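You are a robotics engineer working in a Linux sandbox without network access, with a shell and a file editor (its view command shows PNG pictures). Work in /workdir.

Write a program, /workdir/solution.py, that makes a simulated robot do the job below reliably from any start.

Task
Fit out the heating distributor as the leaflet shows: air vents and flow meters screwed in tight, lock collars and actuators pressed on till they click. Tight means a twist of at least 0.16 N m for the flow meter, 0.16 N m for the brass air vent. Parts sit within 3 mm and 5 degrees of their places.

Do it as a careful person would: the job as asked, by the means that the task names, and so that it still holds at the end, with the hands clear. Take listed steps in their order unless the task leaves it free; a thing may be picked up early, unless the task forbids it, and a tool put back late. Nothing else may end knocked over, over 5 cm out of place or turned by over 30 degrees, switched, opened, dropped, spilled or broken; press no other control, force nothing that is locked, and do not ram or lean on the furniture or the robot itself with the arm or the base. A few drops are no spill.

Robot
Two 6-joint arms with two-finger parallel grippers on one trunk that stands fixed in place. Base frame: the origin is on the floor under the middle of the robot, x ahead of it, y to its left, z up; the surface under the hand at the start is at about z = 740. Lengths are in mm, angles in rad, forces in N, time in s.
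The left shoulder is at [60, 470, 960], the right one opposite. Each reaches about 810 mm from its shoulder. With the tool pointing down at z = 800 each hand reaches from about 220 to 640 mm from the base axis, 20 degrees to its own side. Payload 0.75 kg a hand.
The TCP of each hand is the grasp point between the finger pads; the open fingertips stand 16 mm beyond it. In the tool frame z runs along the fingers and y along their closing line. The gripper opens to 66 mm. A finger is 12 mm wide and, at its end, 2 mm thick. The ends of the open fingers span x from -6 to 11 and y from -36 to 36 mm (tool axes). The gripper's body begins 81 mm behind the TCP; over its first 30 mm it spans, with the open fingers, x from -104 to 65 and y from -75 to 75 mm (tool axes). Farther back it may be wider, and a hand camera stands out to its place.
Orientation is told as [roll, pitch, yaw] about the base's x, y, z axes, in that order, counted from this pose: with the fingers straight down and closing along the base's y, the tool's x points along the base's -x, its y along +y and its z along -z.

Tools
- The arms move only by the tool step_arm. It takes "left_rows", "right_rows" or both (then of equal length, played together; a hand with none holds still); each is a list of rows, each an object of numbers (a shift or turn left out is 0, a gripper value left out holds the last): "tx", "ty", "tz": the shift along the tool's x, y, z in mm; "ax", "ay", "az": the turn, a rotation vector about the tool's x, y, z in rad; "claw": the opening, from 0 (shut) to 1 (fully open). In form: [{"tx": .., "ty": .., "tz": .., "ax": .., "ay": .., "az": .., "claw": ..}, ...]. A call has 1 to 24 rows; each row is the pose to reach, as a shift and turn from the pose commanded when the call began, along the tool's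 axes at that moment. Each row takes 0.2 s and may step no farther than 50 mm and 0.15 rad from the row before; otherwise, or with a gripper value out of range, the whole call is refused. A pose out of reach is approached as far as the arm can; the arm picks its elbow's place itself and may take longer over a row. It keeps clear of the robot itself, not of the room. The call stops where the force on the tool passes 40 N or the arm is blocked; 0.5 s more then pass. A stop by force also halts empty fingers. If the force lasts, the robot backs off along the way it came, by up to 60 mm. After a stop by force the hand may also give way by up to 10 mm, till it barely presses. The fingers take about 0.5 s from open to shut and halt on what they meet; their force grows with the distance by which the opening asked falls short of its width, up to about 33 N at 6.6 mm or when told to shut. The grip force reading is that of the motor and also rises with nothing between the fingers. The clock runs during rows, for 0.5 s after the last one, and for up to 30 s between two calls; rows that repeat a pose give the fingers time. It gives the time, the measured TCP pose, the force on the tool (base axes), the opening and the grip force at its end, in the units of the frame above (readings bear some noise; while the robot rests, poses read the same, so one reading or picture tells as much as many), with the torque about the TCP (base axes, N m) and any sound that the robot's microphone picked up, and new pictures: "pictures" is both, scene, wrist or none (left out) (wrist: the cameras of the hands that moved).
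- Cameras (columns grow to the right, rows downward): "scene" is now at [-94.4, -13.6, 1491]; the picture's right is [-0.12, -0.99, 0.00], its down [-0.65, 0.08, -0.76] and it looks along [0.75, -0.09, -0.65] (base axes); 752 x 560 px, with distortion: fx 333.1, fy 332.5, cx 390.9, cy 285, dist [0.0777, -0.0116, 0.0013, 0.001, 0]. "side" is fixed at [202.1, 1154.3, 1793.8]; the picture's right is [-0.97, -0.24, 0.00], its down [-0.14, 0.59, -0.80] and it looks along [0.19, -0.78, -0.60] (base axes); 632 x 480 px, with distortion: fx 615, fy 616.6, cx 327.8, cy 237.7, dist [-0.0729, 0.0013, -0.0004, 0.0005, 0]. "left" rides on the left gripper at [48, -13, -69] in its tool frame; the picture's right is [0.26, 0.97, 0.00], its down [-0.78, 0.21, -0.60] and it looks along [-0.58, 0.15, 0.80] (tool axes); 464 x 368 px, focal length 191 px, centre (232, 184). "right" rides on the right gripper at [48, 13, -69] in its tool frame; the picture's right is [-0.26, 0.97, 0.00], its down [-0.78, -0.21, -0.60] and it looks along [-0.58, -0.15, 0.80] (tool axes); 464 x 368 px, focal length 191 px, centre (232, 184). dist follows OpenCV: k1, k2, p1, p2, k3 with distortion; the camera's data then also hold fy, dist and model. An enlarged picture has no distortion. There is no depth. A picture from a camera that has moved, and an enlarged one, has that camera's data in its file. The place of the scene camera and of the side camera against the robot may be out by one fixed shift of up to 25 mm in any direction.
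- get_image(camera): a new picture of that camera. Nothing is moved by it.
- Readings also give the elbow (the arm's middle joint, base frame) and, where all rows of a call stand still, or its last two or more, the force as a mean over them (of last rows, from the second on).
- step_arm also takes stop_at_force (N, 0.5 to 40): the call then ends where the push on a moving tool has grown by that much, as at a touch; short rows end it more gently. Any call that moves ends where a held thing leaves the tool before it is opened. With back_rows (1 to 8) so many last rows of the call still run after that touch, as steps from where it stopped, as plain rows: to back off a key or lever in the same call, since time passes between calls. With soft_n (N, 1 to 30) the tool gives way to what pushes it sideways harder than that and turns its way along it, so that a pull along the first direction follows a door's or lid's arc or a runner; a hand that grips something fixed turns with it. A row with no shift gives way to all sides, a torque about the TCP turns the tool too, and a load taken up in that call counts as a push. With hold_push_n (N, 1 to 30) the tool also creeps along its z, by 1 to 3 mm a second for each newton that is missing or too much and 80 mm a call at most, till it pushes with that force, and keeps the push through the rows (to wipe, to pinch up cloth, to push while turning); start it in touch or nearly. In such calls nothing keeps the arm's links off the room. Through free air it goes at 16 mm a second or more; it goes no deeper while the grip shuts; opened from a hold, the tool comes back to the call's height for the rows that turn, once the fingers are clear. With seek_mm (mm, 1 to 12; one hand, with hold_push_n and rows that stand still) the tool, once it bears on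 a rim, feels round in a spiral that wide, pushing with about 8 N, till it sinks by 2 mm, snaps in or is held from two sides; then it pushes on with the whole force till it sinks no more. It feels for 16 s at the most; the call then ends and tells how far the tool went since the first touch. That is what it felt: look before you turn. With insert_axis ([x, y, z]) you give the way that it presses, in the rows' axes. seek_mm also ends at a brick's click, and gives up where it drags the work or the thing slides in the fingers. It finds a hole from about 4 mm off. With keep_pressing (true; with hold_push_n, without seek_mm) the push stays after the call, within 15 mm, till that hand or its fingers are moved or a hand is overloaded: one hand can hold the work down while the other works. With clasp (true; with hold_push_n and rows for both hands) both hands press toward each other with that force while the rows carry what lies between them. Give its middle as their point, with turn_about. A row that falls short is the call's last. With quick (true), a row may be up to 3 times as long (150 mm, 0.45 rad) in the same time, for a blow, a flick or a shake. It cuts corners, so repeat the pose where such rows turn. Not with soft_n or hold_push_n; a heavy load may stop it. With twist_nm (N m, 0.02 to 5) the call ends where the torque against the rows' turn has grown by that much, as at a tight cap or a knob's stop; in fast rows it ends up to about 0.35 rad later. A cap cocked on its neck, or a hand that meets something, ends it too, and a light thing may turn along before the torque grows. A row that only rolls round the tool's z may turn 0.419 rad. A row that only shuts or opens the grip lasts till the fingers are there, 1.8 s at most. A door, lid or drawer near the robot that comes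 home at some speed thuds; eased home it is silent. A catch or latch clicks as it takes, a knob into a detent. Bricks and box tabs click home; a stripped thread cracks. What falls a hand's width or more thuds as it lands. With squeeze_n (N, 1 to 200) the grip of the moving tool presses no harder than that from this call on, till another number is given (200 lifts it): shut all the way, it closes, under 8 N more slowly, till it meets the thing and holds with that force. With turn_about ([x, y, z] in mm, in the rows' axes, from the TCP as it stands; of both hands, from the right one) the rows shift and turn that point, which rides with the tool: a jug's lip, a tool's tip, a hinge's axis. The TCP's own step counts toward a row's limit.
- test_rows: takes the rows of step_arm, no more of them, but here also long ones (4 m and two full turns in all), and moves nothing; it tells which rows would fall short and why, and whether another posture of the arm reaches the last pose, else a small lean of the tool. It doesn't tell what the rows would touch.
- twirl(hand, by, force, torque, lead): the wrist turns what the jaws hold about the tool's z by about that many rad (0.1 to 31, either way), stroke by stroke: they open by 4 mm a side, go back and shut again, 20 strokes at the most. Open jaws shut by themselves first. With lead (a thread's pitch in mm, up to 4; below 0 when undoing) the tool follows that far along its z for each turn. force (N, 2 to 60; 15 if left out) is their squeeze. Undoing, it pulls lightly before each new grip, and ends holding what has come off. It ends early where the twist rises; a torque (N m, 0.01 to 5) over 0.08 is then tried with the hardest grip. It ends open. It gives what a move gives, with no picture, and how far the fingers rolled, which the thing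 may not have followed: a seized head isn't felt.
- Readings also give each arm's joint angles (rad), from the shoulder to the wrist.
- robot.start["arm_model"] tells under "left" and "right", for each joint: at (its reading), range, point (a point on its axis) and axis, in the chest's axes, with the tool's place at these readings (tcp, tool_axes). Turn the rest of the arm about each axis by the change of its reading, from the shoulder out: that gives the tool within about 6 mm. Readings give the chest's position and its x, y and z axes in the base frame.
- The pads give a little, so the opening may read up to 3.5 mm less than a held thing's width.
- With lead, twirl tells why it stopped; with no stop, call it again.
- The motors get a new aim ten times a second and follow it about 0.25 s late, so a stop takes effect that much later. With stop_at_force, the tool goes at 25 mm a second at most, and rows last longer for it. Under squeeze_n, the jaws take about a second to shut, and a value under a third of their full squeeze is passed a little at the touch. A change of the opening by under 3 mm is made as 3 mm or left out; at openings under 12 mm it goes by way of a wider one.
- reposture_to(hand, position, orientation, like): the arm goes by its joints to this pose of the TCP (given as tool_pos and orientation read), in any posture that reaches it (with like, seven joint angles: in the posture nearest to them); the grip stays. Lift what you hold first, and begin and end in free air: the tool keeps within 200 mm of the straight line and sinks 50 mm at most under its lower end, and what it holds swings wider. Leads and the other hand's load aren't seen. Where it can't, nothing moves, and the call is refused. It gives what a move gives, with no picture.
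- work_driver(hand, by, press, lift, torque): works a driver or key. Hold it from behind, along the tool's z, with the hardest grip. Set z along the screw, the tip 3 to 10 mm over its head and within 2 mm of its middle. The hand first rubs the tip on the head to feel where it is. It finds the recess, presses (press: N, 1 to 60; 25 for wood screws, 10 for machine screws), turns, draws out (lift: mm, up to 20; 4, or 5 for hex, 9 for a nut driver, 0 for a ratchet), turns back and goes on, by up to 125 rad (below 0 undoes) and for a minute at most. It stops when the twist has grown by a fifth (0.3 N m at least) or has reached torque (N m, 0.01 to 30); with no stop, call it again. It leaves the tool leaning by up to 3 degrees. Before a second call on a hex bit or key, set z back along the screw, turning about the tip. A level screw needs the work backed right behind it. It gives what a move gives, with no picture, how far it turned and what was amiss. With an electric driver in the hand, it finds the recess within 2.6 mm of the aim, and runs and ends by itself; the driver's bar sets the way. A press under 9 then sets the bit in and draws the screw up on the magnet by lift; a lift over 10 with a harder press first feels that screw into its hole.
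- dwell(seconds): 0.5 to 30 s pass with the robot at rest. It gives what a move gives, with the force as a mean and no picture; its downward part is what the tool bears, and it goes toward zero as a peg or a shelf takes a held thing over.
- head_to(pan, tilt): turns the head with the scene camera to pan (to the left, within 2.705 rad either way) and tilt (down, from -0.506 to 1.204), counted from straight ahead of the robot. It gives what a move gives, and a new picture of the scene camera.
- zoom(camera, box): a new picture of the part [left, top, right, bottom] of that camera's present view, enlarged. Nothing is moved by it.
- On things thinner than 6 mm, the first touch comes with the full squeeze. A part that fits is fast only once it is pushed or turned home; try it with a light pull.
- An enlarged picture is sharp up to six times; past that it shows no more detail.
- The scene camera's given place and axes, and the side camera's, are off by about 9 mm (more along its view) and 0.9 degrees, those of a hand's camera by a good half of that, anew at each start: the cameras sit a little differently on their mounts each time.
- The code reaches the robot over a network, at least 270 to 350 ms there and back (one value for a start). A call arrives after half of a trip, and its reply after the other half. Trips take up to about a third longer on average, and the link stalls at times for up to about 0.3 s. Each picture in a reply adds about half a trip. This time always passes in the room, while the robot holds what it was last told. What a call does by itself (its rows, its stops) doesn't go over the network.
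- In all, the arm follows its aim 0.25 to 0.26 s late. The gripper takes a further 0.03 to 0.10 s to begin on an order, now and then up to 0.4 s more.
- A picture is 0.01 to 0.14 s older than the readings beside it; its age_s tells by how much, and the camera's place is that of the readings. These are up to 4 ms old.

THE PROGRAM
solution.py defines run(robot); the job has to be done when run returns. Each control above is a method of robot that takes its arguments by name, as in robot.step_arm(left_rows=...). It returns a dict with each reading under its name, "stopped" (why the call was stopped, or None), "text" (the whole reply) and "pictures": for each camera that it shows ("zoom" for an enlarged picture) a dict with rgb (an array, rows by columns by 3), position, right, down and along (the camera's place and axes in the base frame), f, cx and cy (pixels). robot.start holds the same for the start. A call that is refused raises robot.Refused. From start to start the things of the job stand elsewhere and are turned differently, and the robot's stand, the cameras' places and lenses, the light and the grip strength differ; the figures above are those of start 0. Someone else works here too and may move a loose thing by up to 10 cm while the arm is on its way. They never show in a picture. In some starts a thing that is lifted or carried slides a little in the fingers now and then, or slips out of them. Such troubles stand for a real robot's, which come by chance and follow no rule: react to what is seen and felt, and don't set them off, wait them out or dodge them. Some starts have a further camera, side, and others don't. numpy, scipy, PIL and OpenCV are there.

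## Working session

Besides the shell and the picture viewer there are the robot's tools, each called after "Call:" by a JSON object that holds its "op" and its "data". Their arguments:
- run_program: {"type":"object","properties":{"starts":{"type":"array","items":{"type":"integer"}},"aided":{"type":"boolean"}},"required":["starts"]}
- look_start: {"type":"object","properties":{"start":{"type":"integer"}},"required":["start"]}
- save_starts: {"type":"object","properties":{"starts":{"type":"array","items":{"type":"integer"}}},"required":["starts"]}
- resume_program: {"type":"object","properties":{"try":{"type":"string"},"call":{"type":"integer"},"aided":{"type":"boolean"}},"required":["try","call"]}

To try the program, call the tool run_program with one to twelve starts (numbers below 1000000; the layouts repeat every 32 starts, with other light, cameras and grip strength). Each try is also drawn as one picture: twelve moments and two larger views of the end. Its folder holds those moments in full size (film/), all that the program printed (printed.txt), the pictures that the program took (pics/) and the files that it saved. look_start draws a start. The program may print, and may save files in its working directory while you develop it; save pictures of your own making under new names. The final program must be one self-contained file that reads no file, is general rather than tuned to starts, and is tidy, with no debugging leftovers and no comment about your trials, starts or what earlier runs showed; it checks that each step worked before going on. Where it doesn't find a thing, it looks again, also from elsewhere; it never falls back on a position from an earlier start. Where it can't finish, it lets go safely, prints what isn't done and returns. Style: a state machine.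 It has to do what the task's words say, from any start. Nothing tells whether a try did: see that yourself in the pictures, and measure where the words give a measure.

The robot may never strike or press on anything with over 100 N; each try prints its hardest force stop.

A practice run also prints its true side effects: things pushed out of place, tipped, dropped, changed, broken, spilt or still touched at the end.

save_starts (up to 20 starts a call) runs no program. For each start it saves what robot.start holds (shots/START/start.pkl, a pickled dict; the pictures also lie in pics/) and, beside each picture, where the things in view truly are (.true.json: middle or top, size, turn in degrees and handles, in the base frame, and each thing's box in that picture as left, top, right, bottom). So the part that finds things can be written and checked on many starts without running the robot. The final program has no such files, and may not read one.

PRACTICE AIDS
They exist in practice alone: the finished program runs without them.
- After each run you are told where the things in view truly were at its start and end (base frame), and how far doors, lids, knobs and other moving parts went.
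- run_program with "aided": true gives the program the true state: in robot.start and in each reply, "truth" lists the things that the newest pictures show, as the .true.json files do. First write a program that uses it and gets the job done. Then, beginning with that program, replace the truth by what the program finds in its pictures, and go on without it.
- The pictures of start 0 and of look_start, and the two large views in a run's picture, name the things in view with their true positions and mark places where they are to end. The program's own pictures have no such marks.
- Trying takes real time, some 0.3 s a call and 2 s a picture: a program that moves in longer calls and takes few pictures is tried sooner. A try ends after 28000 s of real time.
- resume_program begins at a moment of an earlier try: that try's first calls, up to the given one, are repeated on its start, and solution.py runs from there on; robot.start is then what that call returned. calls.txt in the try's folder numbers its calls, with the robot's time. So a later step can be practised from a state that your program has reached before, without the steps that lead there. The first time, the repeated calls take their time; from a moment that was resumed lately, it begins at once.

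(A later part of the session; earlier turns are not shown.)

```bash
cd /workdir/dev; cat p9_job.py p6_survey.py
```

```text
# ---------------------------------------------------------------------------
# The job
# ---------------------------------------------------------------------------

MOST_SETBACKS = 8
TIGHT = 0.16                              # N m
PRESS_FORCES = (12, 19, 25, 30, 34, 38)   # N


class State(Enum):
    START = auto()
    CALIBRATE = auto()
    SURVEY = auto()
    EXAMINE = auto()
    LOOK_AROUND = auto()
    CHOOSE = auto()
    PICK = auto()
    PUT = auto()
    SCREW = auto()
    PRESS = auto()
    RECOVER = auto()
    LAY_DOWN = auto()
    FINISH = auto()
    END = auto()


class Job:
    """Each state is the method of that name; it returns the next state, or raises a Setback."""

    def __init__(self, robot):
        self.robot, self.head = robot, Head(robot)
        self.arms, self.world = [], None
        self.arm = self.seat = self.move = self.stance = None
        self.tries = self.snags = 0                 # with the part that is in the fingers; in backing off
        self.mishap = np.array([550.0, 0, TABLE])   # where a step last went wrong
        self.sought = dict.fromkeys(KINDS, 0)       # how many parts have been looked for everywhere in vain

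    def run(self):
        state = State.START
        while state is not State.END:
            try:
                state = getattr(self, state.name.lower())()
            except Setback as setback:
                print(f"{state.name}: {setback}")
                state = self.after_setback(state)

    def after_setback(self, state):
        if state is State.FINISH:
            return State.END
        if self.seat is None or self.seat.setbacks > MOST_SETBACKS + 3:
            return State.FINISH
        self.seat.setbacks += 1
        self.snags = self.snags + 1 if state is State.RECOVER else 0
        return State.RECOVER

    def use(self, arm):
        """Makes this the working arm; the other one keeps out of its way."""
        self.arm = arm
        for other in self.arms:
            if other is not arm:
                other.park(self.world)

    # --- looking ---

    def start(self):
        for hand in SIDE:
            self.arms.append(Arm(self.robot, hand))
            self.arms[-1].wake()
        for pan in (0, 0.3, -0.3):
            self.world = self.head.find_distributor(pan)
            if self.world:
                self.head.find_leaflet(self.world)
                return State.CALIBRATE
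        raise Setback("the distributor is not to be seen")

    def calibrate(self):
        """Each hand looks at the distributor from several sides."""
        for arm in self.arms:
            side, seen = SIDE[arm.hand], 0
            for x, y, z, heading, tilt in ((-70, 70, 215, -0.8, 0.4), (-90, 50, 200, -0.2, 0.5), (-30, 80, 205, -1.4, 0.6),
                                           (-70, 70, 180, -0.8, 0.4), (-90, 90, 260, -0.8, 0.2), (-60, 60, 200, -0.5, 0.6)):
                if seen < 3:
                    arm.travel(self.world, frame(self.world.distributor[:3, 3] + (x, side * y, z), aim(side * heading, tilt)))
                    seen += arm.take_bearings(self.world)
            arm.park(self.world)
            if seen < 2:
                raise Setback(f"the {arm.hand} hand does not see the distributor")
        return State.SURVEY

    def survey(self):
        self.use(None)
        self.head.find_parts(self.world)
        return State.LOOK_AROUND if self.unsought() else State.CHOOSE

    def unsought(self):
        return [kind for kind in KINDS if self.world.missing(kind) > self.sought[kind]]

    def look_at(self, spot):
        """A hand's camera looks for missing parts around a spot."""
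        stance = self.unsought() and viewing_stance(self.world, self.arms, spot)
        if stance:
            self.use(stance.arm)
            self.arm.travel(self.world, stance.tool(frame(spot)), OPEN)
            for kind in self.unsought():
                part = self.arm.find_anyhow(self.world, kind, spot)
                self.world.loose += [part] if part else []

    def examine(self):
        """A part that is lost is first looked for where that happened: on the distributor, and below."""
        for spot in [seat.rest for seat in self.world.seats if norm((seat.rest - self.mishap)[:2]) < 30][:1] + [self.mishap]:
            self.look_at(spot)
        return State.SURVEY

    def look_around(self):
        """Missing parts are looked for where the scene has changed, on the distributor, and then all over the table."""
        def by_distance(spots):
            return sorted(spots, key=lambda spot: norm(spot - self.mishap))

        for spot in (*by_distance(self.head.changes)[:5], *apply(self.world.distributor, [(0, y, PORT_TOP) for y in (-70, 30)]),
                     *by_distance(grid((300, 800), (-480, 481), 120).reshape(-1, 3))):
            self.look_at(spot)
        self.sought = {kind: self.world.missing(kind) for kind in KINDS}
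        return State.CHOOSE

    # --- deciding ---

    def choose(self):
        """Takes the seats in the leaflet's order; one for which no part can be got at is put off till the next is done."""
        world = self.world
        for arm in self.arms:
            while arm.pops:
                world.doubt_clicks(arm.pops.pop())
        seats = [seat for seat in world.seats if not seat.done and world.is_open(seat) and seat.setbacks < MOST_SETBACKS]
        self.seat = seat = min(seats, key=lambda seat: seat.put_off, default=None)
        if seat is None:
            return State.FINISH
        for other in seats:
            if other is seat or other.kind.straddle:
                world.adopt(other)
        if seat.part:
            return self.fastening()
        self.move = next_move(world, self.arms, seat)
        if self.move:
            self.use(self.move.stance.arm)
            return State.PICK
        if seat.put_off:
            self.sought[seat.kind] = 0
        seat.setbacks += 3 if seat.put_off else 0
        seat.put_off = True
        return State.SURVEY

    def fastening(self):
        self.stance = fastening_stance(self.world, self.arms, self.seat)
        if self.stance is None:
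            raise Setback(f"no hand can get at the {self.seat.kind.name}")
        self.use(self.stance.arm)
        return State.PRESS if self.seat.kind.straddle else State.SCREW

    # --- fetching ---

    def pick(self):
        arm, world, part, stance = self.arm, self.world, self.move.part, self.move.stance
        kind, self.mishap = part.kind, part.middle
        above = (apply(part.pose, kind.skin) - apply(part.pose, UP * kind.grip))[:, 2].max() + 12
        views = raised(stance.tool(part.pose), np.arange(above + 10, above + 130, 15)[:, None]) @ frame((0, 0, -25))
        room = world.obstacles().clearance(*arm.balls(arm.joints_for(views), stance.opening), 18)
        arm.travel(world, views[room.argmax()], stance.opening)
        seen = None
        for doubt, heights in ((7, (above, 20)), (2, (6, 0))):
            seen = arm.find(world, part, (doubt, doubt, 1.5), if_hidden=seen)
            if seen is None or norm((seen[:3, 3] - part.foot)[:2]) > 3 * doubt:
                world.loose.remove(part)
                world.doubted.append(part.foot)
                raise Setback(f"the {kind.name} is not where it was seen")
            part.pose = seen
            for height in heights:
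                arm.slide(raised(stance.tool(part.pose), height))
        arm.claw(0)
        world.loose.remove(part)
        arm.held, arm.hold, self.tries = replace(part, sunk=False), stance.hold, 0
        arm.rise(20, stride=7)
        arm.rise(45)
        arm.check_hold(world)
        return State.PUT

    def put(self):
        arm, world, place = self.arm, self.world, self.move.place
        kind, final = place.kind, place is self.seat
        stance = best_of(put_stances(world, arm, place, arm.hold[None], final))
        if stance is None:
            raise Setback(f"there is no room for the {kind.name} as it sits in the fingers")

        def at(height, turn=stance.sweep):
            return replace(stance, hold=arm.hold).tool(place.site(height), turn)

        clear = place.mouth + place.sleeve
        arm.travel(world, at(clear + HOVER))
        for height in (clear + 10, place.mouth + 5):
            arm.take_bearings(world)
            arm.check_hold(world)
            arm.settle(at(height))
        clicks, depth = arm.clicks, self.release_height(place, at)
        sunk = self.lower(place, at, max(depth, place.mouth - 12))
        if sunk and depth < place.mouth - 12:
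            self.lower(place, at, depth)
        arm.take_bearings(world)
        arm.check_hold(world)
        miss = arm.part_pose()[:3, 3] - place.rest
        if miss[2] > (place.mouth + 4 if place.sleeve else max(2.5, place.mouth / 2)) or norm(miss[:2]) > 4:
            raise Setback(f"the {kind.name} does not go in")
        if stance.sweep:
            self.stroke([at(-1, turn) for turn in self.turns(stance)], push=4, guarded=True)
        self.let_go(kind.width + REGRIP_SPARE, max(clear - miss[2], kind.height - kind.grip) + 15)
        if not final:
            world.loose.append(place.filled())
            return State.SURVEY
        place.part = place.filled()
        return self.fastened() if kind.straddle and arm.clicks > clicks else self.fastening()

    def release_height(self, place, at):
        """A collar is lowered as far as the fingers have room between the glasses, and slides down the rest."""
        if not place.sleeve:
            return 0.0
        heights = np.linspace(0, SLIDE, 9)
        joints = self.arm.joints_for(np.array([at(height - 2) for height in heights]))
        room = self.world.obstacles(place.rest).clearance(*self.arm.balls(joints, COLLAR.width + REGRIP_SPARE), AMPLE_ROOM)
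        return min(heights[(room > 5) & np.isfinite(ease(joints))], default=SLIDE)

    def lower(self, place, at, height):
        """Lowers the part to a height with a light push; where it hangs on a rim, moves it in circles till it sinks."""
        arm, angles = self.arm, np.linspace(0, 3 * np.pi, 19)
        start = max(height, arm.part_pose()[2, 3] - place.rest[2] - 1)
        arm.bear(arm.joints_for(np.array([at(level) for level in np.linspace(start, height, int((start - height) / 2.5) + 2)])), 2)
        for radius in (2, 3.5, 0):
            if arm.part_pose()[2, 3] - place.rest[2] < height + np.clip((place.mouth - height) / 2, 2, 6):
                return True
            if radius:
                circle = about(UP, angles) @ (radius, 0, 0) * np.sin(angles / 3)[:, None] ** 0.25
                arm.bear(arm.joints_for(frame(circle) @ at(height)), 2)
        return False

    def let_go(self, opening, rise):
        self.arm.relax()
        self.arm.held = None
        self.arm.claw(opening)
        self.arm.rise(rise, stride=12)

    # --- fastening ---

    @staticmethod
    def turns(stance):
        """The turns of a clockwise stroke."""
        return np.linspace(stance.sweep, -stance.sweep, int(stance.sweep / 0.055) + 3)[1:]

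    def stroke(self, poses, push, guarded):
        """Turns what the fingers grip through these poses. Tells how far it went and whether it was ended early."""
        arm, before = self.arm, self.arm.tool()
        guard = {"twist_nm": TIGHT + 0.04} if guarded else {}
        stopped = arm.follow(arm.joints_for(np.array(poses)) + arm.yielding(push), **guard)
        return -gap(before, arm.tool())[5], bool(stopped)

    def height_over_home(self, seat):
        picture = self.arm.picture()
        self.arm.take_bearings(self.world, picture)
        seat.part.pose = frame((seat.home + seat.rest) / 2)
        seen = self.arm.find(self.world, seat.part, (0.7, 0.7, 3), picture)
        if seen is None:
            seat.part = None
            raise Setback(f"the {seat.kind.name} is not to be seen on its seat")
        return seen[2, 3] - seat.home[2]

    def screw(self):
        """Turns the part down stroke by stroke, till two strokes in a row end tight and it is seen to be home."""
        arm, seat, stance = self.arm, self.seat, self.stance
        kind, site = seat.kind, frame(seat.home)
        opening, first = stance.opening, stance.tool(site, stance.sweep)
        above = kind.rest + kind.height - kind.grip + 12
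        arm.travel(self.world, raised(first, above), opening)
        arm.take_bearings(self.world)
        arm.slide(raised(first, 18))
        self.height_over_home(seat)
        arm.slide(raised(first, 5))
        total, running, tight, guarded = 0.0, [WRIST_FRICTION], 0, True
        while total < 7 * 2 * np.pi:
            arm.slide(first)
            arm.claw(0)
            if not arm.grips(kind):
                raise Setback(f"the {kind.name} is not between the fingers")
            angle, early = self.stroke([stance.tool(site, turn) for turn in self.turns(stance)], 4 * (total < np.pi), guarded)
            total += max(angle, 2.0 * early)
            tight = 0 if early or arm.twist - np.median(running) < TIGHT else tight + 1
            guarded = guarded and not (early or tight)
            running += [arm.twist] * guarded
            arm.relax(opening)
            if tight == 2:
                if self.height_over_home(seat) > kind.rest / 2:
                    raise Setback(f"the {kind.name} is stuck on its thread")
                arm.rise(above, stride=12)
                return self.fastened()
            back = np.linspace(stance.sweep - angle, stance.sweep, int(abs(angle) / 0.135) + 2)[1:]
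            arm.go(arm.joints_for(np.array([raised(stance.tool(site, turn), 2) for turn in back])))
        raise Setback(f"the {kind.name} does not get tight")

    def press(self):
        """Pushes the part down with the fingertips, harder and harder, till it clicks."""
        arm, seat, stance = self.arm, self.seat, self.stance
        kind = seat.kind
        touch = stance.tool(frame(seat.rest))
        above = max(kind.mouth + kind.sleeve - kind.height + 20, 28)
        arm.travel(self.world, raised(touch, above), stance.opening)
        arm.take_bearings(self.world)
        arm.settle(raised(touch, above - 8))
        arm.slide(raised(touch, 14))
        self.height_over_home(seat)
        for height in (6, 1):
            arm.slide(raised(touch, height))
        clicks, joints = arm.clicks, arm.joints_for(raised(touch, -kind.rest))
        for force in PRESS_FORCES:
            if arm.follow([joints + arm.yielding(force)] * 2) or arm.clicks > clicks:
                break
        arm.relax()
        arm.rise(above, stride=12)
        if arm.clicks == clicks and not seat.clicked:
            raise Setback(f"the {kind.name} has not clicked")
        return self.fastened()

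    def fastened(self):
        self.seat.done, self.seat.clicked, self.seat.part.pose = True, bool(self.seat.kind.straddle), frame(self.seat.home)
        for seat in self.world.seats:
            seat.put_off = False
        for arm in self.arms:
            arm.failures.clear()
        return State.SURVEY

    # --- when something is amiss, and at the end ---

    def recover(self):
        """Backs off. A part in the fingers is left if it is stuck; else it is tried again, and then set down for a new grip."""
        arm, world = self.arm, self.world
        if arm is None:
            return State.SURVEY
        self.mishap = arm.tool()[:3, 3] * (1, 1, 0) + UP * TABLE
        arm.failures.append(arm.tool())
        if self.snags > 1 or not (arm.held and arm.grips(arm.held.kind)):
            self.let_go(arm.opening or arm.width + REGRIP_SPARE, 60)
            return State.EXAMINE if self.unsought() else State.SURVEY
        arm.relax()
        arm.rise(40, stride=12)
        self.tries += 1
        if self.tries > 1:
            places = [place for place in waiting_places(world, arm.held.kind) if norm(place.rest - self.move.place.rest) > 1]
            self.move = best_of(Move(arm.held, stance, place, stance.merit) for place in places if place is not self.seat
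                                for stance in put_stances(world, arm, place, arm.hold[None]))
        return State.PUT if self.move and self.tries < 4 else State.LAY_DOWN

    def lay_down(self):
        """The last resort: lowers the part onto a free spot of the table, however it sits in the fingers."""
        arm = self.arm
        spot = min(free_spots(self.world, SIDE_BANDS), key=lambda spot: norm(spot - SHOULDER[arm.hand]))
        tool = frame(spot, aim(bearing(spot - SHOULDER[arm.hand]), 0.4))
        lowest = min(apply(tool @ inv(arm.hold), arm.held.kind.skin)[:, 2].min(), TABLE - 18)
        goal = raised(tool, TABLE - lowest)
        arm.travel(self.world, raised(goal, 30))
        arm.bear(arm.line(arm.tool(), goal, 4), 2)
        self.let_go(OPEN, 90)
        self.mishap = spot
        return State.EXAMINE

    def finish(self):
        seats = self.world.seats if self.world else []
        left = [seat.kind.name for seat in seats if not seat.done] if seats else ["all of it"]
        print("Not done: " + ", ".join(left) if left else "All parts are fitted.")
        if self.arm and self.arm.held:
            self.lay_down()
        if self.world:
            self.use(None)
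        return State.END


def run(robot):
    Job(robot).run()

# ---------------------------------------------------------------------------
# Finding things on the table
# ---------------------------------------------------------------------------

def grid(xs, ys, step, height=TABLE):
    return np.stack(np.meshgrid(np.arange(*xs, step), np.arange(*ys, step), [height], indexing="ij"), -1)[:, :, 0]


def level(pose):
    return frame((*pose[:2, 3], TABLE), about(UP, bearing(pose[:3, 0])))


def locate(picture, camera, solids, spots, turns, doubt, keep):
    """The best fit of a thing that stands on one of the spots, turned by one of the angles (degrees)."""
    spots = spots.reshape(-1, 3)
    spots = spots[picture.shows(picture.project(apply(inv(camera), spots)))]
    peaks = []
    for turn in np.radians(turns):
        poses = inv(camera) @ frame(spots, about(UP, turn))
        scores = scan(picture, solids, poses, 3.0)
        other = np.where(norm(spots - spots[scores.argmax()]) > 20, scores, 0)
        peaks += [(scores.max(), poses[scores.argmax()]), (other.max(), poses[other.argmax()])]
    prior = spread_of(*doubt, camera[:3, :3].T)
    return max((search([picture], solids, pose, pose[:3, 3], prior, tries=500, keep=2)
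                for _, pose in sorted(peaks, key=lambda peak: -peak[0])[:keep]), key=lambda found: found.score)


def spot_parts(picture, camera, kind, step):
    """The parts of a kind that stand on the table in a picture, each with how well it is borne out."""
    spots = grid((230, 900), (-660, 660), step)
    seen = apply(inv(camera), spots + UP * kind.height)
    shown = picture.shows(picture.project(seen)) & (seen[..., 2] > 50) & (norm(seen) < 2.5 * picture.focal[0])
    if not shown.any():
        return []
    scores = np.zeros(shown.shape)
    poses = frame(spots[shown], about(UP, bearing(spots[shown] - camera[:3, 3])))
    scores[shown] = scan(picture, kind.solids, inv(camera) @ poses, 2.0)
    peaks = (scores == maximum_filter(scores, 9)) & (scores > 0.25)
    finds = []
    for spot in spots[peaks][np.argsort(-scores[peaks])[:6]]:
        pose = inv(camera) @ frame(spot)
        found = fit([picture], kind.solids, pose, pose[:3, 3], spread_of((4, 4, 1), 0.3, camera[:3, :3].T), reach=5)
        if found.score > 0.38 and found.count > 25:
            finds.append((found.score, Part(kind, frame((*(camera @ found.pose)[:2, 3], TABLE)))))
    return finds


def likely_parts(picture, camera, world, kind, centre, radius, blur):
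    """The likeliest ways in which a part stands or lies on the table or the block, within a radius of a spot."""
    spots = grid(*(centre[:2, None] + (-radius, radius)), max(2, radius / 20)).reshape(-1, 3)
    if world.block is not None:
        spots[(abs(apply(inv(world.block), spots)) < BLOCK_CORNER).all(1), 2] += BLOCK_CORNER[2]
    spots = spots[(norm((spots - centre)[:, :2]) < radius) & picture.shows(picture.project(apply(inv(camera), spots + UP * kind.width / 2)))]
    if not len(spots):
        return []
    axes, parts = np.r_[lying_axes(kind, 24), [UP, -UP] if kind.straddle else [UP]], []
    poses = np.array([resting(kind, axis, spots, camera[:3, 3]) for axis in axes])
    scores = np.array([scan(picture, kind.solids, inv(camera) @ some, blur) for some in poses])
    for _ in range(16):
        axis, spot = np.unravel_index(scores.argmax(), scores.shape)
        scores[np.ix_(axes @ axes[axis] > 0.8, norm(spots - spots[spot]) < 15)] = 0
        parts.append(Part(kind, poses[axis, spot], sure=True))
    return parts


def spot_anyhow(picture, camera, world, kind, centre, radius, guesses):
    """The part of a kind, standing, leaning or fallen, that a picture bears out best within a radius of a spot, and how well."""
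    blur, bodies = max(2.0, 0.6 * max(2, radius / 20) * picture.focal[0] / norm(centre - camera[:3, 3])), world.bodies(camera)
    guesses = guesses + [place.filled() for place in world.sockets(kind) if norm(place.rest - centre) < radius + kind.height / 2]
    if centre[2] < TABLE + 70:
        picture.hide([body for body in bodies if body[0] is not BLOCK])
        guesses += likely_parts(picture, camera, world, kind, centre, radius, blur)

    def fitted(part, method, shift, turn, **options):
        prior = spread_of(shift, turn, camera[:3, :3].T)
        found = method([picture], part.solids, inv(camera) @ part.pose, apply(inv(camera), part.middle), prior, bodies, **options)
        return found.score * (found.count > 40), replace(part, pose=camera @ found.pose)

    finds = [fitted(part, fit, (4, 4, 1.5), 0.3 if part.upright else (4, 4, 8), reach=3 * blur) for part in guesses]
    finds.sort(key=lambda find: -find[0])
    leaning = [fitted(part, search, 5, 12, tries=2000) for score, part in finds[:3] if score > 0.1 and not part.sunk]
    return max(finds + [(0.8 * score, part) for score, part in leaning], key=lambda find: find[0], default=(0.0, None))


def admit(world, finds):
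    """Adds the scene camera's likeliest finds to the loose parts, as far as parts are missing."""
    for _, part in sorted(finds, key=lambda find: -find[0]):
        if (world.missing(part.kind) > 0 and not world.doubts(part)
                and all(norm((part.middle - other.middle)[:2]) > 22 for other in world.loose)):
            world.loose.append(part)


class Head:
    """The scene camera. The distributor, standing level on the table, tells where it truly is."""

    def __init__(self, robot):
        self.robot, self.view, self.camera = robot, None, None
        self.pictures, self.changes = [], []   # of the last survey, and the spots where they differ from those before

    def zoom(self, point, half_width):
        return enlarged(self.robot, "scene", self.view, apply(inv(self.camera), point), half_width)

    def find_distributor(self, pan):
        self.view = Picture(self.robot.head_to(pan=pan, tilt=0.85)["pictures"]["scene"])
        self.camera, doubt = self.view.given, ((10, 10, 20), (1, 1, 4))
        wide = self.zoom(about(UP, pan) @ (560, 0, 850), 560)
        found = locate(wide, self.camera, DISTRIBUTOR, grid((380, 740), (-260, 260), 10), range(0, 360, 10), doubt, 3)
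        close = self.zoom(apply(self.camera @ found.pose, UP * 50), 210)
        found = fit([close], DISTRIBUTOR, found.pose, found.pose[:3, 3], spread_of(*doubt, self.camera[:3, :3].T))
        if found.score < 0.3:
            return None
        world = World(level(self.camera @ found.pose))
        self.camera = world.distributor @ inv(found.pose)
        return world

    def cleared(self, world, point, half_width):
        """An enlarged picture without the robot's chest and the fixed things."""
        picture = self.zoom(point, half_width)
        fixed = [body for body in world.bodies(self.camera, world.mounted()) if body[0] is not BLOCK]
        picture.hide(fixed + [(CHEST, inv(picture.given))])
        return picture

    def find_leaflet(self, world):
        """It stands on the far side of the blue bar and faces the distributor."""
        world.leaflet = None
        picture = self.cleared(world, apply(world.distributor, (100, 0, 110)), 560)
        turns = np.degrees(bearing(world.distributor[:3, 0])) + np.arange(-40, 41, 4)
        spots = apply(world.distributor, grid((180, 360), (-250, 250), 7, 0))
        found = locate(picture, self.camera, LEAFLET, spots, turns, ((6, 6, 1.5), (0.2, 0.2, 3)), 8)
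        if found.score > 0.26:
            world.leaflet = level(self.camera @ found.pose)

    def find_block(self, world, pictures):
        doubt, fits = ((6, 6, 1.5), (0.2, 0.2, 3)), []
        if world.block is not None:
            pose, prior = inv(self.camera) @ world.block, spread_of(*doubt, self.camera[:3, :3].T)
            fits = [fit([picture], BLOCK, pose, pose[:3, 3], prior) for picture in pictures]
        if not any(found.score > 0.35 and found.count > 80 for found in fits):
            spots = grid((280, 820), (-580, 580), 8)
            fits = [locate(picture, self.camera, BLOCK, spots, range(0, 180, 8), doubt, 3) for picture in pictures]
        found = max(fits, key=lambda found: found.score * (found.count > 80))
        world.block = level(self.camera @ found.pose) if found.score > 0.3 else None

    def in_block(self, world, pictures):
        """The parts that stand in the block's holes. The block is turned the way that fits better."""
        def evidence(solids, pose, others):
            pose, prior = inv(self.camera) @ pose, spread_of((1.5, 1.5, 1), 0.3, self.camera[:3, :3].T)
            fits = [fit([picture], solids, pose, pose[:3, 3], prior, others, reach=4) for picture in pictures]
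            return max(fits, key=lambda found: found.count).score

        readings = []
        for block in (world.block, world.block @ frame(axes=about(UP, np.pi))):
            parts = [Part(kind, frame(apply(block, foot)), sunk=True) for kind, foot in BLOCK_HOLES]
            wood = [(BLOCK, inv(self.camera) @ block)]
            scores = np.array([(evidence(part.solids, part.pose, wood), evidence(part.kind.hole, part.pose, wood)) for part in parts])
            finds = [(filled, part) for part, (filled, empty) in zip(parts, scores) if filled > max(0.15, 0.6 * empty)]
            readings.append((scores.max(1).sum(), block, finds))
        _, world.block, finds = max(readings, key=lambda reading: reading[0])
        return finds

    def changed_spots(self, picture, before):
        changed = (norm(cv2.blur(picture.rgb - before.rgb, (7, 7))) > 18) & (picture.hidden == 0)
        _, _, stats, centres = cv2.connectedComponentsWithStats(changed.astype(np.uint8))
        rays = picture.rays(centres[1:][stats[1:, cv2.CC_STAT_AREA] > 120]) @ self.camera[:3, :3].T
        return list(self.camera[:3, 3] + rays * (TABLE + 15 - self.camera[2, 3]) / rays[:, 2:])

    def find_parts(self, world):
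        """Finds the standing parts anew. One that a hand is sure of, or that is out of sight, is taken to be where it was."""
        pictures = [self.cleared(world, (550, side * 275, 770), 340) for side in (1, -1)]
        self.changes = [spot for pair in zip(pictures, self.pictures) for spot in self.changed_spots(*pair)]
        self.pictures = pictures
        world.loose = [part for part in world.loose if part.sure or not any(
            picture.shows(picture.project(apply(inv(self.camera), part.middle))) for picture in pictures)]
        self.find_block(world, pictures)
        if world.block is not None:
            admit(world, self.in_block(world, pictures))
        for kind in (COLLAR, ACTUATOR):
            if world.missing(kind):
                admit(world, [find for picture in pictures for find in spot_parts(picture, self.camera, kind, 3)])
```

```bash
cd /workdir/dev; cat p1_solid.py p2_vision.py p3_kin.py lib3.py exp2.py
```

```text
# ---------------------------------------------------------------------------
# Solids: every thing is modelled as a list of convex pieces
# ---------------------------------------------------------------------------

# How a material looks: darkness, yellowness, redness.
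LOOKS = {
    "unknown": (0, 0.05, 0), "steel": (0, 0, 0), "white": (-0.1, 0, 0), "glass": (0, 0.05, 0.05),
    "brass": (0, 0.65, 0.15), "wood": (0, 0.45, 0.25), "red": (0.2, 0.55, 1.1), "blue": (0.1, -0.8, -0.35),
    "grey": (0.7, 0, 0), "black": (1.0, 0, 0), "hole": (1.2, 0.4, 0.15),
}


class Solid:
    """The convex hull of some points. Its edges count with `weight` in a fit (0: it only hides things).

    `seams` are the heights of level edges that do not show.
    """

    def __init__(self, points, material, weight=1.0, seams=()):
        hull = ConvexHull(points)
        self.points = hull.points[hull.vertices]
        self.look, self.weight = np.array(LOOKS[material], float), weight
        self.planes = np.unique(hull.equations.round(6), axis=0)
        self.centre = (self.points.min(0) + self.points.max(0)) / 2
        self.radius = norm(self.points - self.centre).max()
        face, corner = np.nonzero(hull.neighbors > np.arange(len(hull.neighbors))[:, None])
        normals = hull.equations[np.c_[face, hull.neighbors[face, corner]], :3]
        ends = hull.points[hull.simplices[face[:, None], (corner[:, None] + [1, 2]) % 3]]
        bend = (normals[:, 0] * normals[:, 1]).sum(1)
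        real = (bend < 0.9999) & ~(np.isin(ends[:, 0, 2], seams) & (ends[:, 0, 2] == ends[:, 1, 2]))
        self.ends, self.normals, self.sharp = ends[real], normals[real], bend[real] < 0.85

    def moved(self, pose):
        other, normals = copy.copy(self), self.planes[:, :3] @ pose[:3, :3].T
        other.points, other.centre, other.ends = (apply(pose, points) for points in (self.points, self.centre, self.ends))
        other.planes, other.normals = np.c_[normals, self.planes[:, 3] - normals @ pose[:3, 3]], self.normals @ pose[:3, :3].T
        return other

    def entry(self, eye, rays):
        """How far each unit ray from the eye runs before it enters the solid (inf where it misses)."""
        distance = np.full(len(rays), np.inf)
        offset = self.centre - eye
        near = np.flatnonzero(offset @ offset - (rays @ offset) ** 2 < self.radius ** 2)
        slope = rays[near] @ self.planes[:, :3].T
        cross = -(self.planes[:, :3] @ eye + self.planes[:, 3]) / np.where(slope == 0, 1e-12, slope)
        enter = np.where(slope < 0, cross, -np.inf).max(1)
        leave = np.where(slope >= 0, cross, np.inf).min(1)
        distance[near] = np.where((enter < leave) & (enter > 0), enter, np.inf)
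        return distance

    def outline(self, eye):
        """The edges that can show from the eye: the contour and the sharp creases."""
        facing = (self.normals * (eye - self.ends[:, :1])).sum(2) > 0
        return self.ends[(facing[:, 0] != facing[:, 1]) | (self.sharp & facing.any(1))]


def turned(profile, at=(0, 0, 0), sides=36, phase=0.0):
    """The points of a body of revolution about z; the profile is a list of (radius, height)."""
    angles = phase + np.arange(sides) * 2 * np.pi / sides
    return np.array([(r * np.cos(a), r * np.sin(a), h) for r, h in profile for a in angles]) + at


def rod(radius, low, high, at=(0, 0, 0), **options):
    return turned([(radius, low), (radius, high)], at, **options)


def box(xs, ys, zs):
    return np.array(list(itertools.product(xs, ys, zs)), float)


def along_y(points, x, z):
    """Lays points that were built along z down along y."""
    return points[:, [0, 2, 1]] + (x, 0, z)


def rounded(half_width, half_height, corner, low, high):
    """A bar along z with rounded long edges."""
    angles = np.arange(7) * np.pi / 12
    return np.array([(sx * (half_width - corner + corner * np.cos(a)), sy * (half_height - corner + corner * np.sin(a)), h)
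                     for sx in (-1, 1) for sy in (-1, 1) for a in angles for h in (low, high)])


def skin(corners, spacing):
    """Points spread over the edges and faces of a convex hull."""
    hull = ConvexHull(corners)
    shares = np.array([(a, b, 40 - a - b) for a in range(41) for b in range(41 - a)]) / 40
    shares = shares[np.argsort((shares > 0).sum(1), kind="stable")]
    points = np.einsum("sc,fcx->sfx", shares, hull.points[hull.simplices]).reshape(-1, 3)
    return points[np.unique((points / spacing).round(), axis=0, return_index=True)[1]]


# ---------------------------------------------------------------------------
# Vision: fitting the edges of a model to a picture
# ---------------------------------------------------------------------------

def sample(image, pixels):
    """The image's colours at pixel positions of any shape."""
    flat = pixels.reshape(-1, 2).astype(np.float32)
    padded = np.resize(flat, (len(flat) // 1000 + 1, 1000, 2))
    values = cv2.remap(image, padded, None, cv2.INTER_LINEAR, borderMode=cv2.BORDER_REPLICATE)
    return values.reshape(-1, 3)[:len(flat)].reshape(*pixels.shape[:-1], 3)


def look_of(rgb):
    """Darkness, yellowness and redness, as in LOOKS."""
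    red, green, blue = np.moveaxis(rgb, -1, 0)
    level = (red + green + blue) / 3 + 12
    return np.stack([-np.log(level / 160), ((red + green) / 2 - blue) / level, (red - green) / level], -1)


class Picture:
    """A picture without distortion, and the camera's pose as the robot gives it."""

    def __init__(self, data):
        self.focal = np.array([data["f"], data.get("fy", data["f"])], float)
        self.centre = np.array([data["cx"], data["cy"]], float) - 0.5
        rgb = np.asarray(data["rgb"])
        if data.get("dist") is not None:
            matrix = np.r_[np.c_[np.diag(self.focal), self.centre], [UP]]
            rgb = cv2.undistort(rgb, matrix, np.array(data["dist"], float))
        self.rgb = rgb.astype(np.float32)
        self.smooth = cv2.GaussianBlur(self.rgb, (0, 0), 0.7)
        self.size = np.array(rgb.shape[1::-1])
        axes = np.array([data["right"], data["down"], data["along"]], float).T
        self.given = frame(data["position"], Rotation.from_matrix(axes).as_matrix())
        self.blurred, self.hidden = {}, np.zeros(rgb.shape[:2], np.uint8)

    def hide(self, bodies):
        """Leaves out of account what these bodies (solids, pose in the camera's frame) cover."""
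        for solids, pose in bodies:
            for points in (apply(pose, solid.points) for solid in solids):
                if points[:, 2].min() > 5:
                    cv2.fillConvexPoly(self.hidden, cv2.convexHull(self.project(points).round().astype(np.int32)), 1)
        self.hidden = cv2.dilate(self.hidden, np.ones((5, 5), np.uint8))

    def looks(self, pixels, blur):
        if blur not in self.blurred:
            self.blurred[blur] = cv2.GaussianBlur(look_of(self.rgb), (0, 0), blur)
        return sample(self.blurred[blur], pixels)

    def project(self, points):
        return points[..., :2] / np.maximum(points[..., 2:], 1.0) * self.focal + self.centre

    def rays(self, pixels):
        flat = (pixels - self.centre) / self.focal
        return unit(np.concatenate([flat, np.ones_like(flat[..., :1])], -1))

    def shows(self, pixels, border=3):
        inside = np.clip(pixels, border, self.size - 1 - border)
        return (inside == pixels).all(-1) & (self.hidden[inside[..., 1].astype(int), inside[..., 0].astype(int)] == 0)


def enlarged(robot, camera, view, point, half_width):
    """A new, enlarged picture of the part of a camera's view that reaches so far (mm) round a point in its frame."""
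    half = view.size * np.clip(half_width * view.focal[0] / point[2] / view.size[0], 1 / 12, 1 / 2)
    middle = np.clip(view.project(point), half, view.size - half)
    return Picture(robot.zoom(camera=camera, box=np.r_[middle - half, middle + half].tolist())["pictures"]["zoom"])


def cast(bodies, rays):
    """Distance to, and look of, what each ray meets first; bodies are (solids, pose in the camera's frame)."""
    distance, look = np.full(len(rays), np.inf), np.tile(LOOKS["unknown"], (len(rays), 1))
    for solids, pose in bodies:
        eye, local = inv(pose)[:3, 3], rays @ pose[:3, :3]
        for solid in solids:
            entry = solid.entry(eye, local)
            nearer = entry < distance
            distance[nearer], look[nearer] = entry[nearer], solid.look
    return distance, look


class Edges:
    """Points on the visible edges of some solids, with the change of look expected across each."""

    def __init__(self, picture, solids, pose, others=(), spacing=5.0, whole=False):
        self.picture = picture
        eye = inv(pose)[:3, 3]
        outlines = [(solid.outline(eye), solid.weight) for solid in solids if solid.weight]
        ends = np.concatenate([outline for outline, _ in outlines])
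        weight = np.concatenate([np.full(len(outline), w) for outline, w in outlines])
        seen = apply(pose, ends)
        length = np.minimum(norm(np.diff(picture.project(seen), axis=1))[:, 0], 1500) * (seen[..., 2].max(1) > 20)
        total = np.cumsum(length)
        marks = np.arange(spacing / 2, total[-1], spacing)
        edge = np.searchsorted(total, marks)
        span = ends[edge, 1] - ends[edge, 0]
        points = ends[edge, 1] - span * ((total[edge] - marks) / length[edge])[:, None]
        seen = apply(pose, points)
        keep = (whole | picture.shows(picture.project(seen))) & (seen[:, 2] > 20)
        self.points, self.tangents, self.weight = points[keep], unit(span[keep]), weight[edge][keep]
        pixels, normals, seen = self.place(pose)
        distance, look = cast([(solids, pose), *others], picture.rays(np.r_[pixels + 0.7 * normals, pixels - 0.7 * normals]))
        distance, look = distance.reshape(2, -1), look.reshape(2, -1, 3)
        slack = 1.0 + 4.0 * norm(seen) / picture.focal[0]
        keep = (distance.min(0) > norm(seen) - 3 * slack) & (distance.max(0) > norm(seen) - slack)
        self.points, self.tangents, self.weight = self.points[keep], self.tangents[keep], self.weight[keep]
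        change = (look[0] - look[1])[keep]
        self.plain = norm(change) < 0.25
        self.change = unit(change)
        self.weight = self.weight * np.where(self.plain, 0.5 * (look[0, keep, 0] < 0.5), 1.0)

    def place(self, pose):
        """Pixels, edge normals in the picture, and points in the camera's frame."""
        seen = apply(pose, self.points)
        pixels = self.picture.project(seen)
        along = unit(self.picture.project(seen + 0.05 * self.tangents @ pose[:3, :3].T) - pixels)
        return pixels, along[:, ::-1] * (-1, 1), seen

    def agreement(self, step):
        """From 0 to 1: how well a step in look (samples by anything by 3) is the expected one."""
        signed = (step * self.change[:, None]).sum(-1)
        return np.clip(np.where(self.plain[:, None], norm(step) * 2.5, signed * 3.0), 0, 1)

    def scores(self, points, normals, blur):
        """The mean agreement for each of many placings (samples by placings by 3) of these edges."""
        pixels, across = self.picture.project(points), 1.2 * blur * normals
        step = self.picture.looks(pixels + across, blur) - self.picture.looks(pixels - across, blur)
        weight = self.weight * np.where(self.plain, 0.3, 1.0)
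        return weight @ (self.agreement(step) * self.picture.shows(pixels, 0)) / max(weight.sum(), 1e-9)

    def probe(self, pose, reach):
        """Finds the picture's edges across each sample: their offsets (px) and how well each agrees."""
        self.pixels, self.normals, _ = self.place(pose)
        steps = np.arange(-reach - 2, reach + 2.1, 0.5)
        line = self.pixels[:, None] + steps[:, None] * self.normals[:, None]
        side = self.normals[:, None, ::-1] * (-1.5, 1.5)
        colours = sum(sample(self.picture.smooth, line + k * side) for k in (-1, 0, 1)) / 3
        slope = norm(colours[:, 2:] - colours[:, :-2])
        before, here, after = slope[:, 2:-4], slope[:, 3:-3], slope[:, 4:-2]
        peak = (here > before) & (here >= after) & (here > 3)
        self.offsets = steps[4:-4] + peak * 0.25 * (after - before) / np.maximum(2 * here - before - after, 1e-6)
        looks = look_of(colours)
        sharpness = here / (here + 0.25 * slope.max(1, keepdims=True) + 3)
        self.quality = peak * sharpness * self.agreement(looks[:, 8:] - looks[:, :-8])

    def residuals(self, pose, spread):
        """For each sample: the offset to its likeliest edge (px), and how much that edge is believed."""
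        moved = ((self.picture.project(apply(pose, self.points)) - self.pixels) * self.normals).sum(1)
        offsets = self.offsets - moved[:, None]
        belief = self.quality * np.exp(-0.5 * (offsets / spread) ** 2)
        best = np.arange(len(belief)), belief.argmax(1)
        return offsets[best], belief[best]

    def jacobian(self, pose, pivot):
        """The samples' motion across their edges (px) for a nudge of the pose about the pivot."""
        seen = apply(pose, self.points)
        pull = self.normals * self.picture.focal / seen[:, 2:]
        pull = np.c_[pull, -(pull * seen[:, :2]).sum(1) / seen[:, 2]]
        return np.c_[pull, np.cross(seen - pivot, pull)]


@dataclass
class Fit:
    pose: np.ndarray          # of the model, in the camera's frame
    score: float              # share of the model's edges that the pictures bear out
    count: int                # edge samples in view
    information: np.ndarray   # what the pictures tell about a nudge about the pivot


def fit(pictures, solids, pose, pivot, prior, others=(), reach=8.0, start=None):
    """Fits a model to pictures taken from one place.

    The pose, and the pivot about which the covariance `prior` of its nudge holds, are in the camera's frame.
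    `reach` is how far (px of the first picture) its edges may lie from where the start puts them.
    """
    stiffness = np.linalg.inv(prior)
    held, current = apply(inv(pose), pivot), pose if start is None else start
    for spreads in (np.geomspace(reach / 2, 1.5, 7), np.geomspace(2.0, 1.0, 4), (1.0, 0.8, 0.8)):
        views = [Edges(picture, solids, current, others) for picture in pictures]
        views = [view for view in views if len(view.points) > 5]
        if not views:
            return Fit(pose, 0.0, 0, np.zeros((6, 6)))
        zooms = [np.sqrt(view.picture.focal[0] / pictures[0].focal[0]) for view in views]
        for view, zoom in zip(views, zooms):
            view.probe(current, np.ceil(2 * spreads[0] * zoom) + 1)
        for spread in spreads:
            centre = apply(current, held)
            information, pull, support = np.zeros((6, 6)), np.zeros(6), 0.0
            for view, zoom in zip(views, zooms):
                offset, belief = view.residuals(current, spread * zoom)
                rows = view.jacobian(current, centre)
                weighted = rows.T * (view.weight * belief / (spread * zoom) ** 2)
                information, pull = information + weighted @ rows, pull + weighted @ offset
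                support += view.weight @ belief
            drift = np.r_[centre - pivot, gap(pose, current)[3:]]
            current = nudge(current, np.linalg.solve(information + stiffness, pull - stiffness @ drift), centre)
    return Fit(current, support / sum(view.weight.sum() for view in views),
               sum(len(view.points) for view in views), information)


def search(pictures, solids, pose, pivot, prior, others=(), tries=1500, keep=4):
    """Like fit, for a pose that may be far off: tries many nudges drawn from the prior first."""
    edges = Edges(pictures[0], solids, pose, others)
    edges = Edges(pictures[0], solids, pose, others, spacing=max(3.0, len(edges.points) / 50))
    if len(edges.points) < 10:
        return Fit(pose, 0.0, 0, np.zeros((6, 6)))
    random = np.random.default_rng(0)
    _, normals, seen = edges.place(pose)
    root, stiffness = np.linalg.cholesky(prior), np.linalg.inv(prior)
    steps = np.zeros((1, 6))
    for scale, blur in ((1.2, 4.0), (0.4, 3.0), (0.15, 2.0)):
        steps = np.r_[steps, np.resize(steps, (tries, 6)) + scale * random.normal(size=(tries, 6)) @ root.T]
        points = np.einsum("kij,nj->nki", Rotation.from_rotvec(steps[:, 3:]).as_matrix(), seen - pivot)
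        points += pivot + steps[:, :3]
        merit = edges.scores(points, normals[:, None], blur) - 0.002 * ((steps @ stiffness) * steps).sum(1)
        order = np.argsort(-merit)[:300]
        pixels, chosen = pictures[0].project(points[:, order]), []
        for k in range(len(order)):
            if len(chosen) < 20 and all(norm(pixels[:, k] - pixels[:, j]).mean() > 1.5 * blur for j in chosen):
                chosen.append(k)
        steps = steps[order[chosen]]
    starts = [pose] + [nudge(pose, step, pivot) for step in steps[:keep]]
    fits = [fit(pictures, solids, pose, pivot, prior, others, start=start) for start in starts]
    return max(fits, key=lambda found: found.score * min(1.0, found.count / max(f.count for f in fits) + 0.2))


def scan(picture, solids, poses, blur):
    """How well the picture bears out each of many poses (in the camera's frame) in which a model looks alike."""
    middle = poses[norm(poses[:, :3, 3] - poses[:, :3, 3].mean(0)).argmin()]
    edges = Edges(picture, solids, middle, spacing=3 * blur, whole=True)
    scores = []
    for some in np.array_split(poses, len(poses) // 3000 + 1):
        points = apply(some, edges.points).swapaxes(0, 1)
        ahead = apply(some, edges.points + 0.05 * edges.tangents).swapaxes(0, 1)
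        along = unit(picture.project(ahead) - picture.project(points))
        scores.append(edges.scores(points, along[..., ::-1] * (-1, 1), blur))
    return np.concatenate(scores)


def spread_of(shift, turn, axes=np.eye(3)):
    """A covariance of nudges from deviations along (mm) and about (degrees) the given axes."""
    both = np.kron(np.eye(2), axes)
    return both @ np.diag(np.r_[np.ones(3) * shift, np.radians(np.ones(3) * turn)] ** 2) @ both.T


# ---------------------------------------------------------------------------
# The arms' kinematics
# ---------------------------------------------------------------------------

SIDE = {"left": 1, "right": -1}
SHOULDER = {hand: np.array([60.0, 470.0 * side, 960.0]) for hand, side in SIDE.items()}
UPPER_ARM, FOREARM, TOOL_LENGTH = 305.85, 300.0, 199.7
DOWN = np.diag([-1.0, 1.0, -1.0])


def aim(heading, tilt):
    """Tool axes with the fingers leaning `tilt` from straight down toward `heading`, closing level."""
    return about(UP, heading) @ about(-SIDEWAYS, tilt) @ DOWN


def forward(hand, joints):
    """The tool's pose, and a point on and the direction of each joint's axis.

    The joints are: turn of the base, dip of the upper arm, bend of the elbow, forearm roll, wrist bend, tool roll.
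    """
    pose, points, axes = frame(SHOULDER[hand]), [], []
    for k, (axis, link) in enumerate(zip((2, 1, 1, 0, 1, 0), (0, UPPER_ARM, FOREARM, 0, 0, TOOL_LENGTH))):
        points.append(pose[..., :3, 3])
        axes.append(pose[..., :3, axis])
        pose = pose @ frame(axes=about(np.eye(3)[axis], joints[..., k])) @ frame((link, 0, 0))
    return pose @ frame(axes=about(SIDEWAYS, np.pi / 2)), points, axes


def jacobian(hand, joints):
    """The tool's nudge for a unit turn of each joint, as columns."""
    pose, points, axes = forward(hand, joints)
    return np.c_[np.cross(axes, pose[:3, 3] - points), axes].T


def inverse(hand, pose, least_bend=0.0):
    """The joints (elbow up, wrist bent down) for a pose; the arm is stretched toward one out of reach."""
    wrist = pose[..., :3, 3] - TOOL_LENGTH * pose[..., :3, 2] - SHOULDER[hand]
    bend = np.arccos(np.clip((norm(wrist) ** 2 - UPPER_ARM ** 2 - FOREARM ** 2) / (2 * UPPER_ARM * FOREARM), -1, 1))
    bend = np.maximum(bend, least_bend)
    dip = (-np.arctan2(wrist[..., 2], norm(wrist[..., :2]))
           - np.arctan2(FOREARM * np.sin(bend), UPPER_ARM + FOREARM * np.cos(bend)))
    rest = about(SIDEWAYS, -dip - bend) @ about(UP, -bearing(wrist)) @ pose[..., :3, :3] @ about(SIDEWAYS, -np.pi / 2)
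    return np.stack([bearing(wrist), dip, bend, np.arctan2(rest[..., 1, 0], -rest[..., 2, 0]),
                     np.arccos(np.clip(rest[..., 0, 0], -1, 1)), np.arctan2(rest[..., 0, 1], rest[..., 0, 2])], -1)


# ======== development harness ========
import pickle, time, sys, traceback
np.set_printoptions(precision=1, suppress=True, linewidth=200)
LOG=[]; TAG=['']; OUT=[]; JOB=[None]
def out(*a): OUT.append(f"[{len(LOG)-1}] "+' '.join(str(x) for x in a))
class Spy:
    def __init__(s,robot):
        s._r=robot; s.start=robot.start; s.Refused=robot.Refused; s._rec('start',robot.start,{})
    def _rec(s,name,r,k):
        rec={a:b for a,b in r.items() if a not in('pictures','text','arm_model')}
        rec['pictures']={c:dict(p,rgb=cv2.imencode('.jpg',p['rgb'],[1,92])[1]) for c,p in r.get('pictures',{}).items()}
        rec.update(name=name,args=k,tag=TAG[0])
        a=JOB[0] and JOB[0].arm
        if a is not None and name!='step_arm': rec['cam']=a.camera(); rec['hold']=a.hold if a.held else None; rec['mount']=a.mount(); rec['width']=a.width
        LOG.append(rec)
        if r.get('stopped') or r.get('heard'): out('   >>',(r.get('stopped') or '')[:110],r.get('heard') or '')
    def __getattr__(s,name):
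        def f(**k):
            r=getattr(s._r,name)(**k); s._rec(name,r,k); return r
        return f
def toworld():
    w=JOB[0].world; flip=abs(bearing(w.distributor[:3,0]))>1.5
    return w.distributor@inv(frame((550,10,740),about(UP,np.pi)) if flip else frame((550,-10,740)))
def tru(kind,near):
    key=kind.name.split()[-1]; T=toworld()
    for r in LOG[::-1][:3]:
        c=[t for t in r.get('truth') or [] if key in t['name']]
        c=[(apply(T,[*t['centre'][:2],t['foot_top_z'][0]]),t) for t in c]
        c=[x for x in c if norm((x[0]-near)[:2])<25]
        if c: return f"TRUE d{c[0][0]-near} tilt {c[0][1]['tilt']} yaw {c[0][1]['yaw']}"
    return ''
def wrap(cls,name,after):
    f=getattr(cls,name)
    def g(self,*a,**k):
        r=f(self,*a,**k); after(self,r,*a,**k); return r
    setattr(cls,name,g)
LAST=[None]; LASTS=[]
def keep(fn):
    def g(*a,**k):
        r=fn(*a,**k); LAST[0]=r; fn.__name__=='search' and LASTS.append(r); return r
    return g
fit=keep(fit); search=keep(search)
def ds(s): return '%s t%.2f h%.0f±%.0f m%.1f'%(s.arm.hand[0],np.arctan2(s.hold[0,2],-s.hold[2,2]),np.degrees(s.heading),np.degrees(s.sweep),s.merit) if s else 'NONE'
def lastF(a):
    r=[r for r in LOG[::-1][:8] if r['name']=='step_arm'][0]; return f"F{np.array(r[a.hand+'_ft_force'])} Tz {r[a.hand+'_torque'][2]}"
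wrap(Arm,'find',lambda a,r,w,p,*x,**k: out('  find %.2f n%d'%(LAST[0].score,LAST[0].count),None if r is None else r[:3,3]-p.foot,tru(p.kind,p.foot)))
def _hold(a,r,d):
    P=a.part_pose(); h=inv(a.hold); LOG[-1]['est']=(a.held.kind.name,a.hand,P,a.camera(),toworld(),a.hold)
    out('  hold %.2f'%max(f.score for f in LASTS[-2:]),'w',a.width,'tip',apply(a.hold,TIP),'tilt',np.degrees(P[:2,2]),tru(a.held.kind,P[:3,3]))
wrap(Arm,'check_hold',_hold)
_learn=Arm.learn
def learn(a,p,solids,*x):
    T=a.tool(); r=_learn(a,p,solids,*x)
    if len(solids)>10: out('  bearings',r,'%.2f n%d'%(LAST[0].score,LAST[0].count),(a.tool()-T)[:3,3])
    return r
Arm.learn=learn
wrap(Job,'lower',lambda j,r,p,at,d: out('  lower',r,j.arm.part_pose()[:3,3]-p.rest,'to',d,lastF(j.arm)))
wrap(Arm,'bear',lambda a,r,path,*x,**k: len(path)==19 and x and out('  circle',a.part_pose()[:3,3]-JOB[0].move.place.rest,lastF(a)))
wrap(Arm,'settle',lambda a,r,g: out('  settled',gap(g,a.tool())[:3]))
wrap(Job,'stroke',lambda j,r,poses,push,guarded: out('  stroke %.0f'%np.degrees(r[0]),r[1],0.2 if guarded else 0.3,'w',j.arm.width,lastF(j.arm),gap(poses[-1],j.arm.tool())[:3]))
wrap(Job,'height_over_home',lambda j,r,s: out('  height %.1f'%r,tru(s.kind,s.home)))
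wrap(Job,'choose',lambda j,r: r is State.PICK and out('  move',j.move.part.kind.name,j.move.part.foot,ds(j.move.stance),'->',j.move.place.rest,'' if j.move.place.axes[2,2]>.9 else 'LYING','%.1f'%j.move.merit))
wrap(Job,'fastening',lambda j,r: out('  fasten',ds(j.stance)))
wrap(Job,'survey',lambda j,r: out('  loose',' '.join(p.kind.name.split()[-1][:3]+'*'*(not p.upright)+str(p.foot[:2].round().astype(int)) for p in j.world.loose),'block',j.world.block is not None))
wrap(Job,'start',lambda j,r: out('  dist',j.world.distributor[:2,3],'leaflet',None if j.world.leaflet is None else j.world.leaflet[:2,3]))
wrap(Arm,'claw',lambda a,r,o: TAG[0]=='pick' and o==0 and out('  closed',a.width,lastF(a)))
_follow=Arm.follow
def follow(a,path,*x,**k):
    r=_follow(a,path,*x,**k)
    if TAG[0]=='press' and len(path)==2 and isinstance(path,list): out('  push',lastF(a),a.tool()[:3,3]-JOB[0].seat.home)
    return r
Arm.follow=follow
_spot=spot_anyhow
def spot_anyhow(pic,cam,w,kind,c,rad,g):
    s,p=_spot(pic,cam,w,kind,c,rad,g); LOG[-1]['anyhow']=(kind.name,c,rad,cam,snapshot(JOB[0]),pic.hidden.copy())
    out('  anyhow',kind.name,c[:2].round(),rad,'%.2f'%s,*(('at',p.middle.round(),'tilt %.0f'%np.degrees(np.arccos(min(1,p.pose[2,2]))),'az %.0f'%np.degrees(bearing(p.pose[:3,2])),tru2(p)) if p else ()))
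    return s,p
def tru2(p):
    key=p.kind.name.split()[-1]; T=toworld()
    c=[(apply(T,t['centre'])-p.middle,t['tilt']) for t in LOG[-1].get('truth') or [] if key in t['name']]
    return 'TRUE d%s tilt %s'%min(c,key=lambda x:norm(x[0])) if c else ''
def staged(name):
    f=getattr(Job,name)
    def g(self):
        TAG[0]=name; t=[r['time'] for r in LOG if 'time' in r][-1]
        out(name.upper(),'t=%.0f'%t,'cpu=%.0f'%time.process_time())
        if name in('choose','put','screw','press','pick'):
            r=self.robot; hr=self.head.robot; self.robot=self.head.robot=None
            for a in self.arms: a.robot=None
            views=[self.head.view]+[a.view for a in self.arms]
            for v in views: v.rgb=v.smooth=None
            try: LOG[-1].setdefault('jobs',{})[name]=snapshot(self)
            finally:
                self.robot=self.head.robot=r
                for a in self.arms: a.robot=r
        try: return f(self)
        except Setback as e: out('  SETBACK',e); raise
    setattr(Job,name,g)
def snapshot(j):
    w=j.world; P=lambda p: p and (p.kind.name,p.pose.copy(),p.sunk)
    return dict(dist=w.distributor,leaflet=w.leaflet,block=w.block,loose=[P(p) for p in w.loose],seats=[(P(s.part),s.done) for s in w.seats],camera=j.head.camera,
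        arms=[{k:(v.copy() if hasattr(v,'copy') else v) for k,v in vars(a).items() if k not in('robot','view','held')} for a in j.arms])
for st in State:
    if st is not State.END: staged(st.name.lower())
def run(robot):
    JOB[0]=Job(Spy(robot))
    try: JOB[0].run()
    except Exception: out(traceback.format_exc()); raise
    finally:
        pickle.dump(LOG,open('log.pkl','wb')); open('trace.txt','w').write('\n'.join(OUT)+'\n')

_print=print
def print(*a): _print(' '.join(map(str,a))[:75])

# ---- forced drops in a whole job
DROP=[None]; INJECT=[None]; DROPPED=set(); RNG=[None]
_pick=Job.pick
def pick(self):
    if RNG[0] is None: RNG[0]=np.random.default_rng(int(abs(self.world.distributor[0,3])*1000)+SEED)
    if self.seat not in DROPPED and RNG[0].random()<SHARE:
        DROP[0]=int(RNG[0].integers(4,14) if RNG[0].random()<0.7 else RNG[0].integers(14,26))
    DROPPED.add(self.seat)
    return _pick(self)
Job.pick=pick
_letgo=Job.let_go
def let_go(self,*a): DROP[0]=None; return _letgo(self,*a)
Job.let_go=let_go
_send=Arm.send
def send(a,aims,opening=None,**o):
    if a.held and DROP[0] is not None:
        k=DROP[0]
        if k<len(aims):
            DROP[0]=None; j=max(0,k-5)
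            if j: _send(a,aims[:j])
            INJECT[0]=(k-j,min(1,(a.width+12)/66))
            _send(a,list(aims[j:k+3])+[aims[min(k+2,len(aims)-1)]]); out('DROP',a.held.kind.name,a.part_pose()[:3,3]); a.claw(0)
            raise Setback('forced drop')
        DROP[0]-=len(aims)
    return _send(a,aims,opening,**o)
Arm.send=send
_ga=Spy.__getattr__
def ga(s,name):
    f=_ga(s,name)
    def g(**k):
        if name=='step_arm' and INJECT[0]:
            rows=k.get('left_rows') or k['right_rows']; rows[min(INJECT[0][0],len(rows)-1)]['claw']=INJECT[0][1]; INJECT[0]=None
        return f(**k)
    return g
Spy.__getattr__=ga
def print(*a):
    if 'Not done' in str(a[0]) or 'All' in str(a[0]): _print(*a)
SEED=0; SHARE=0.6
```

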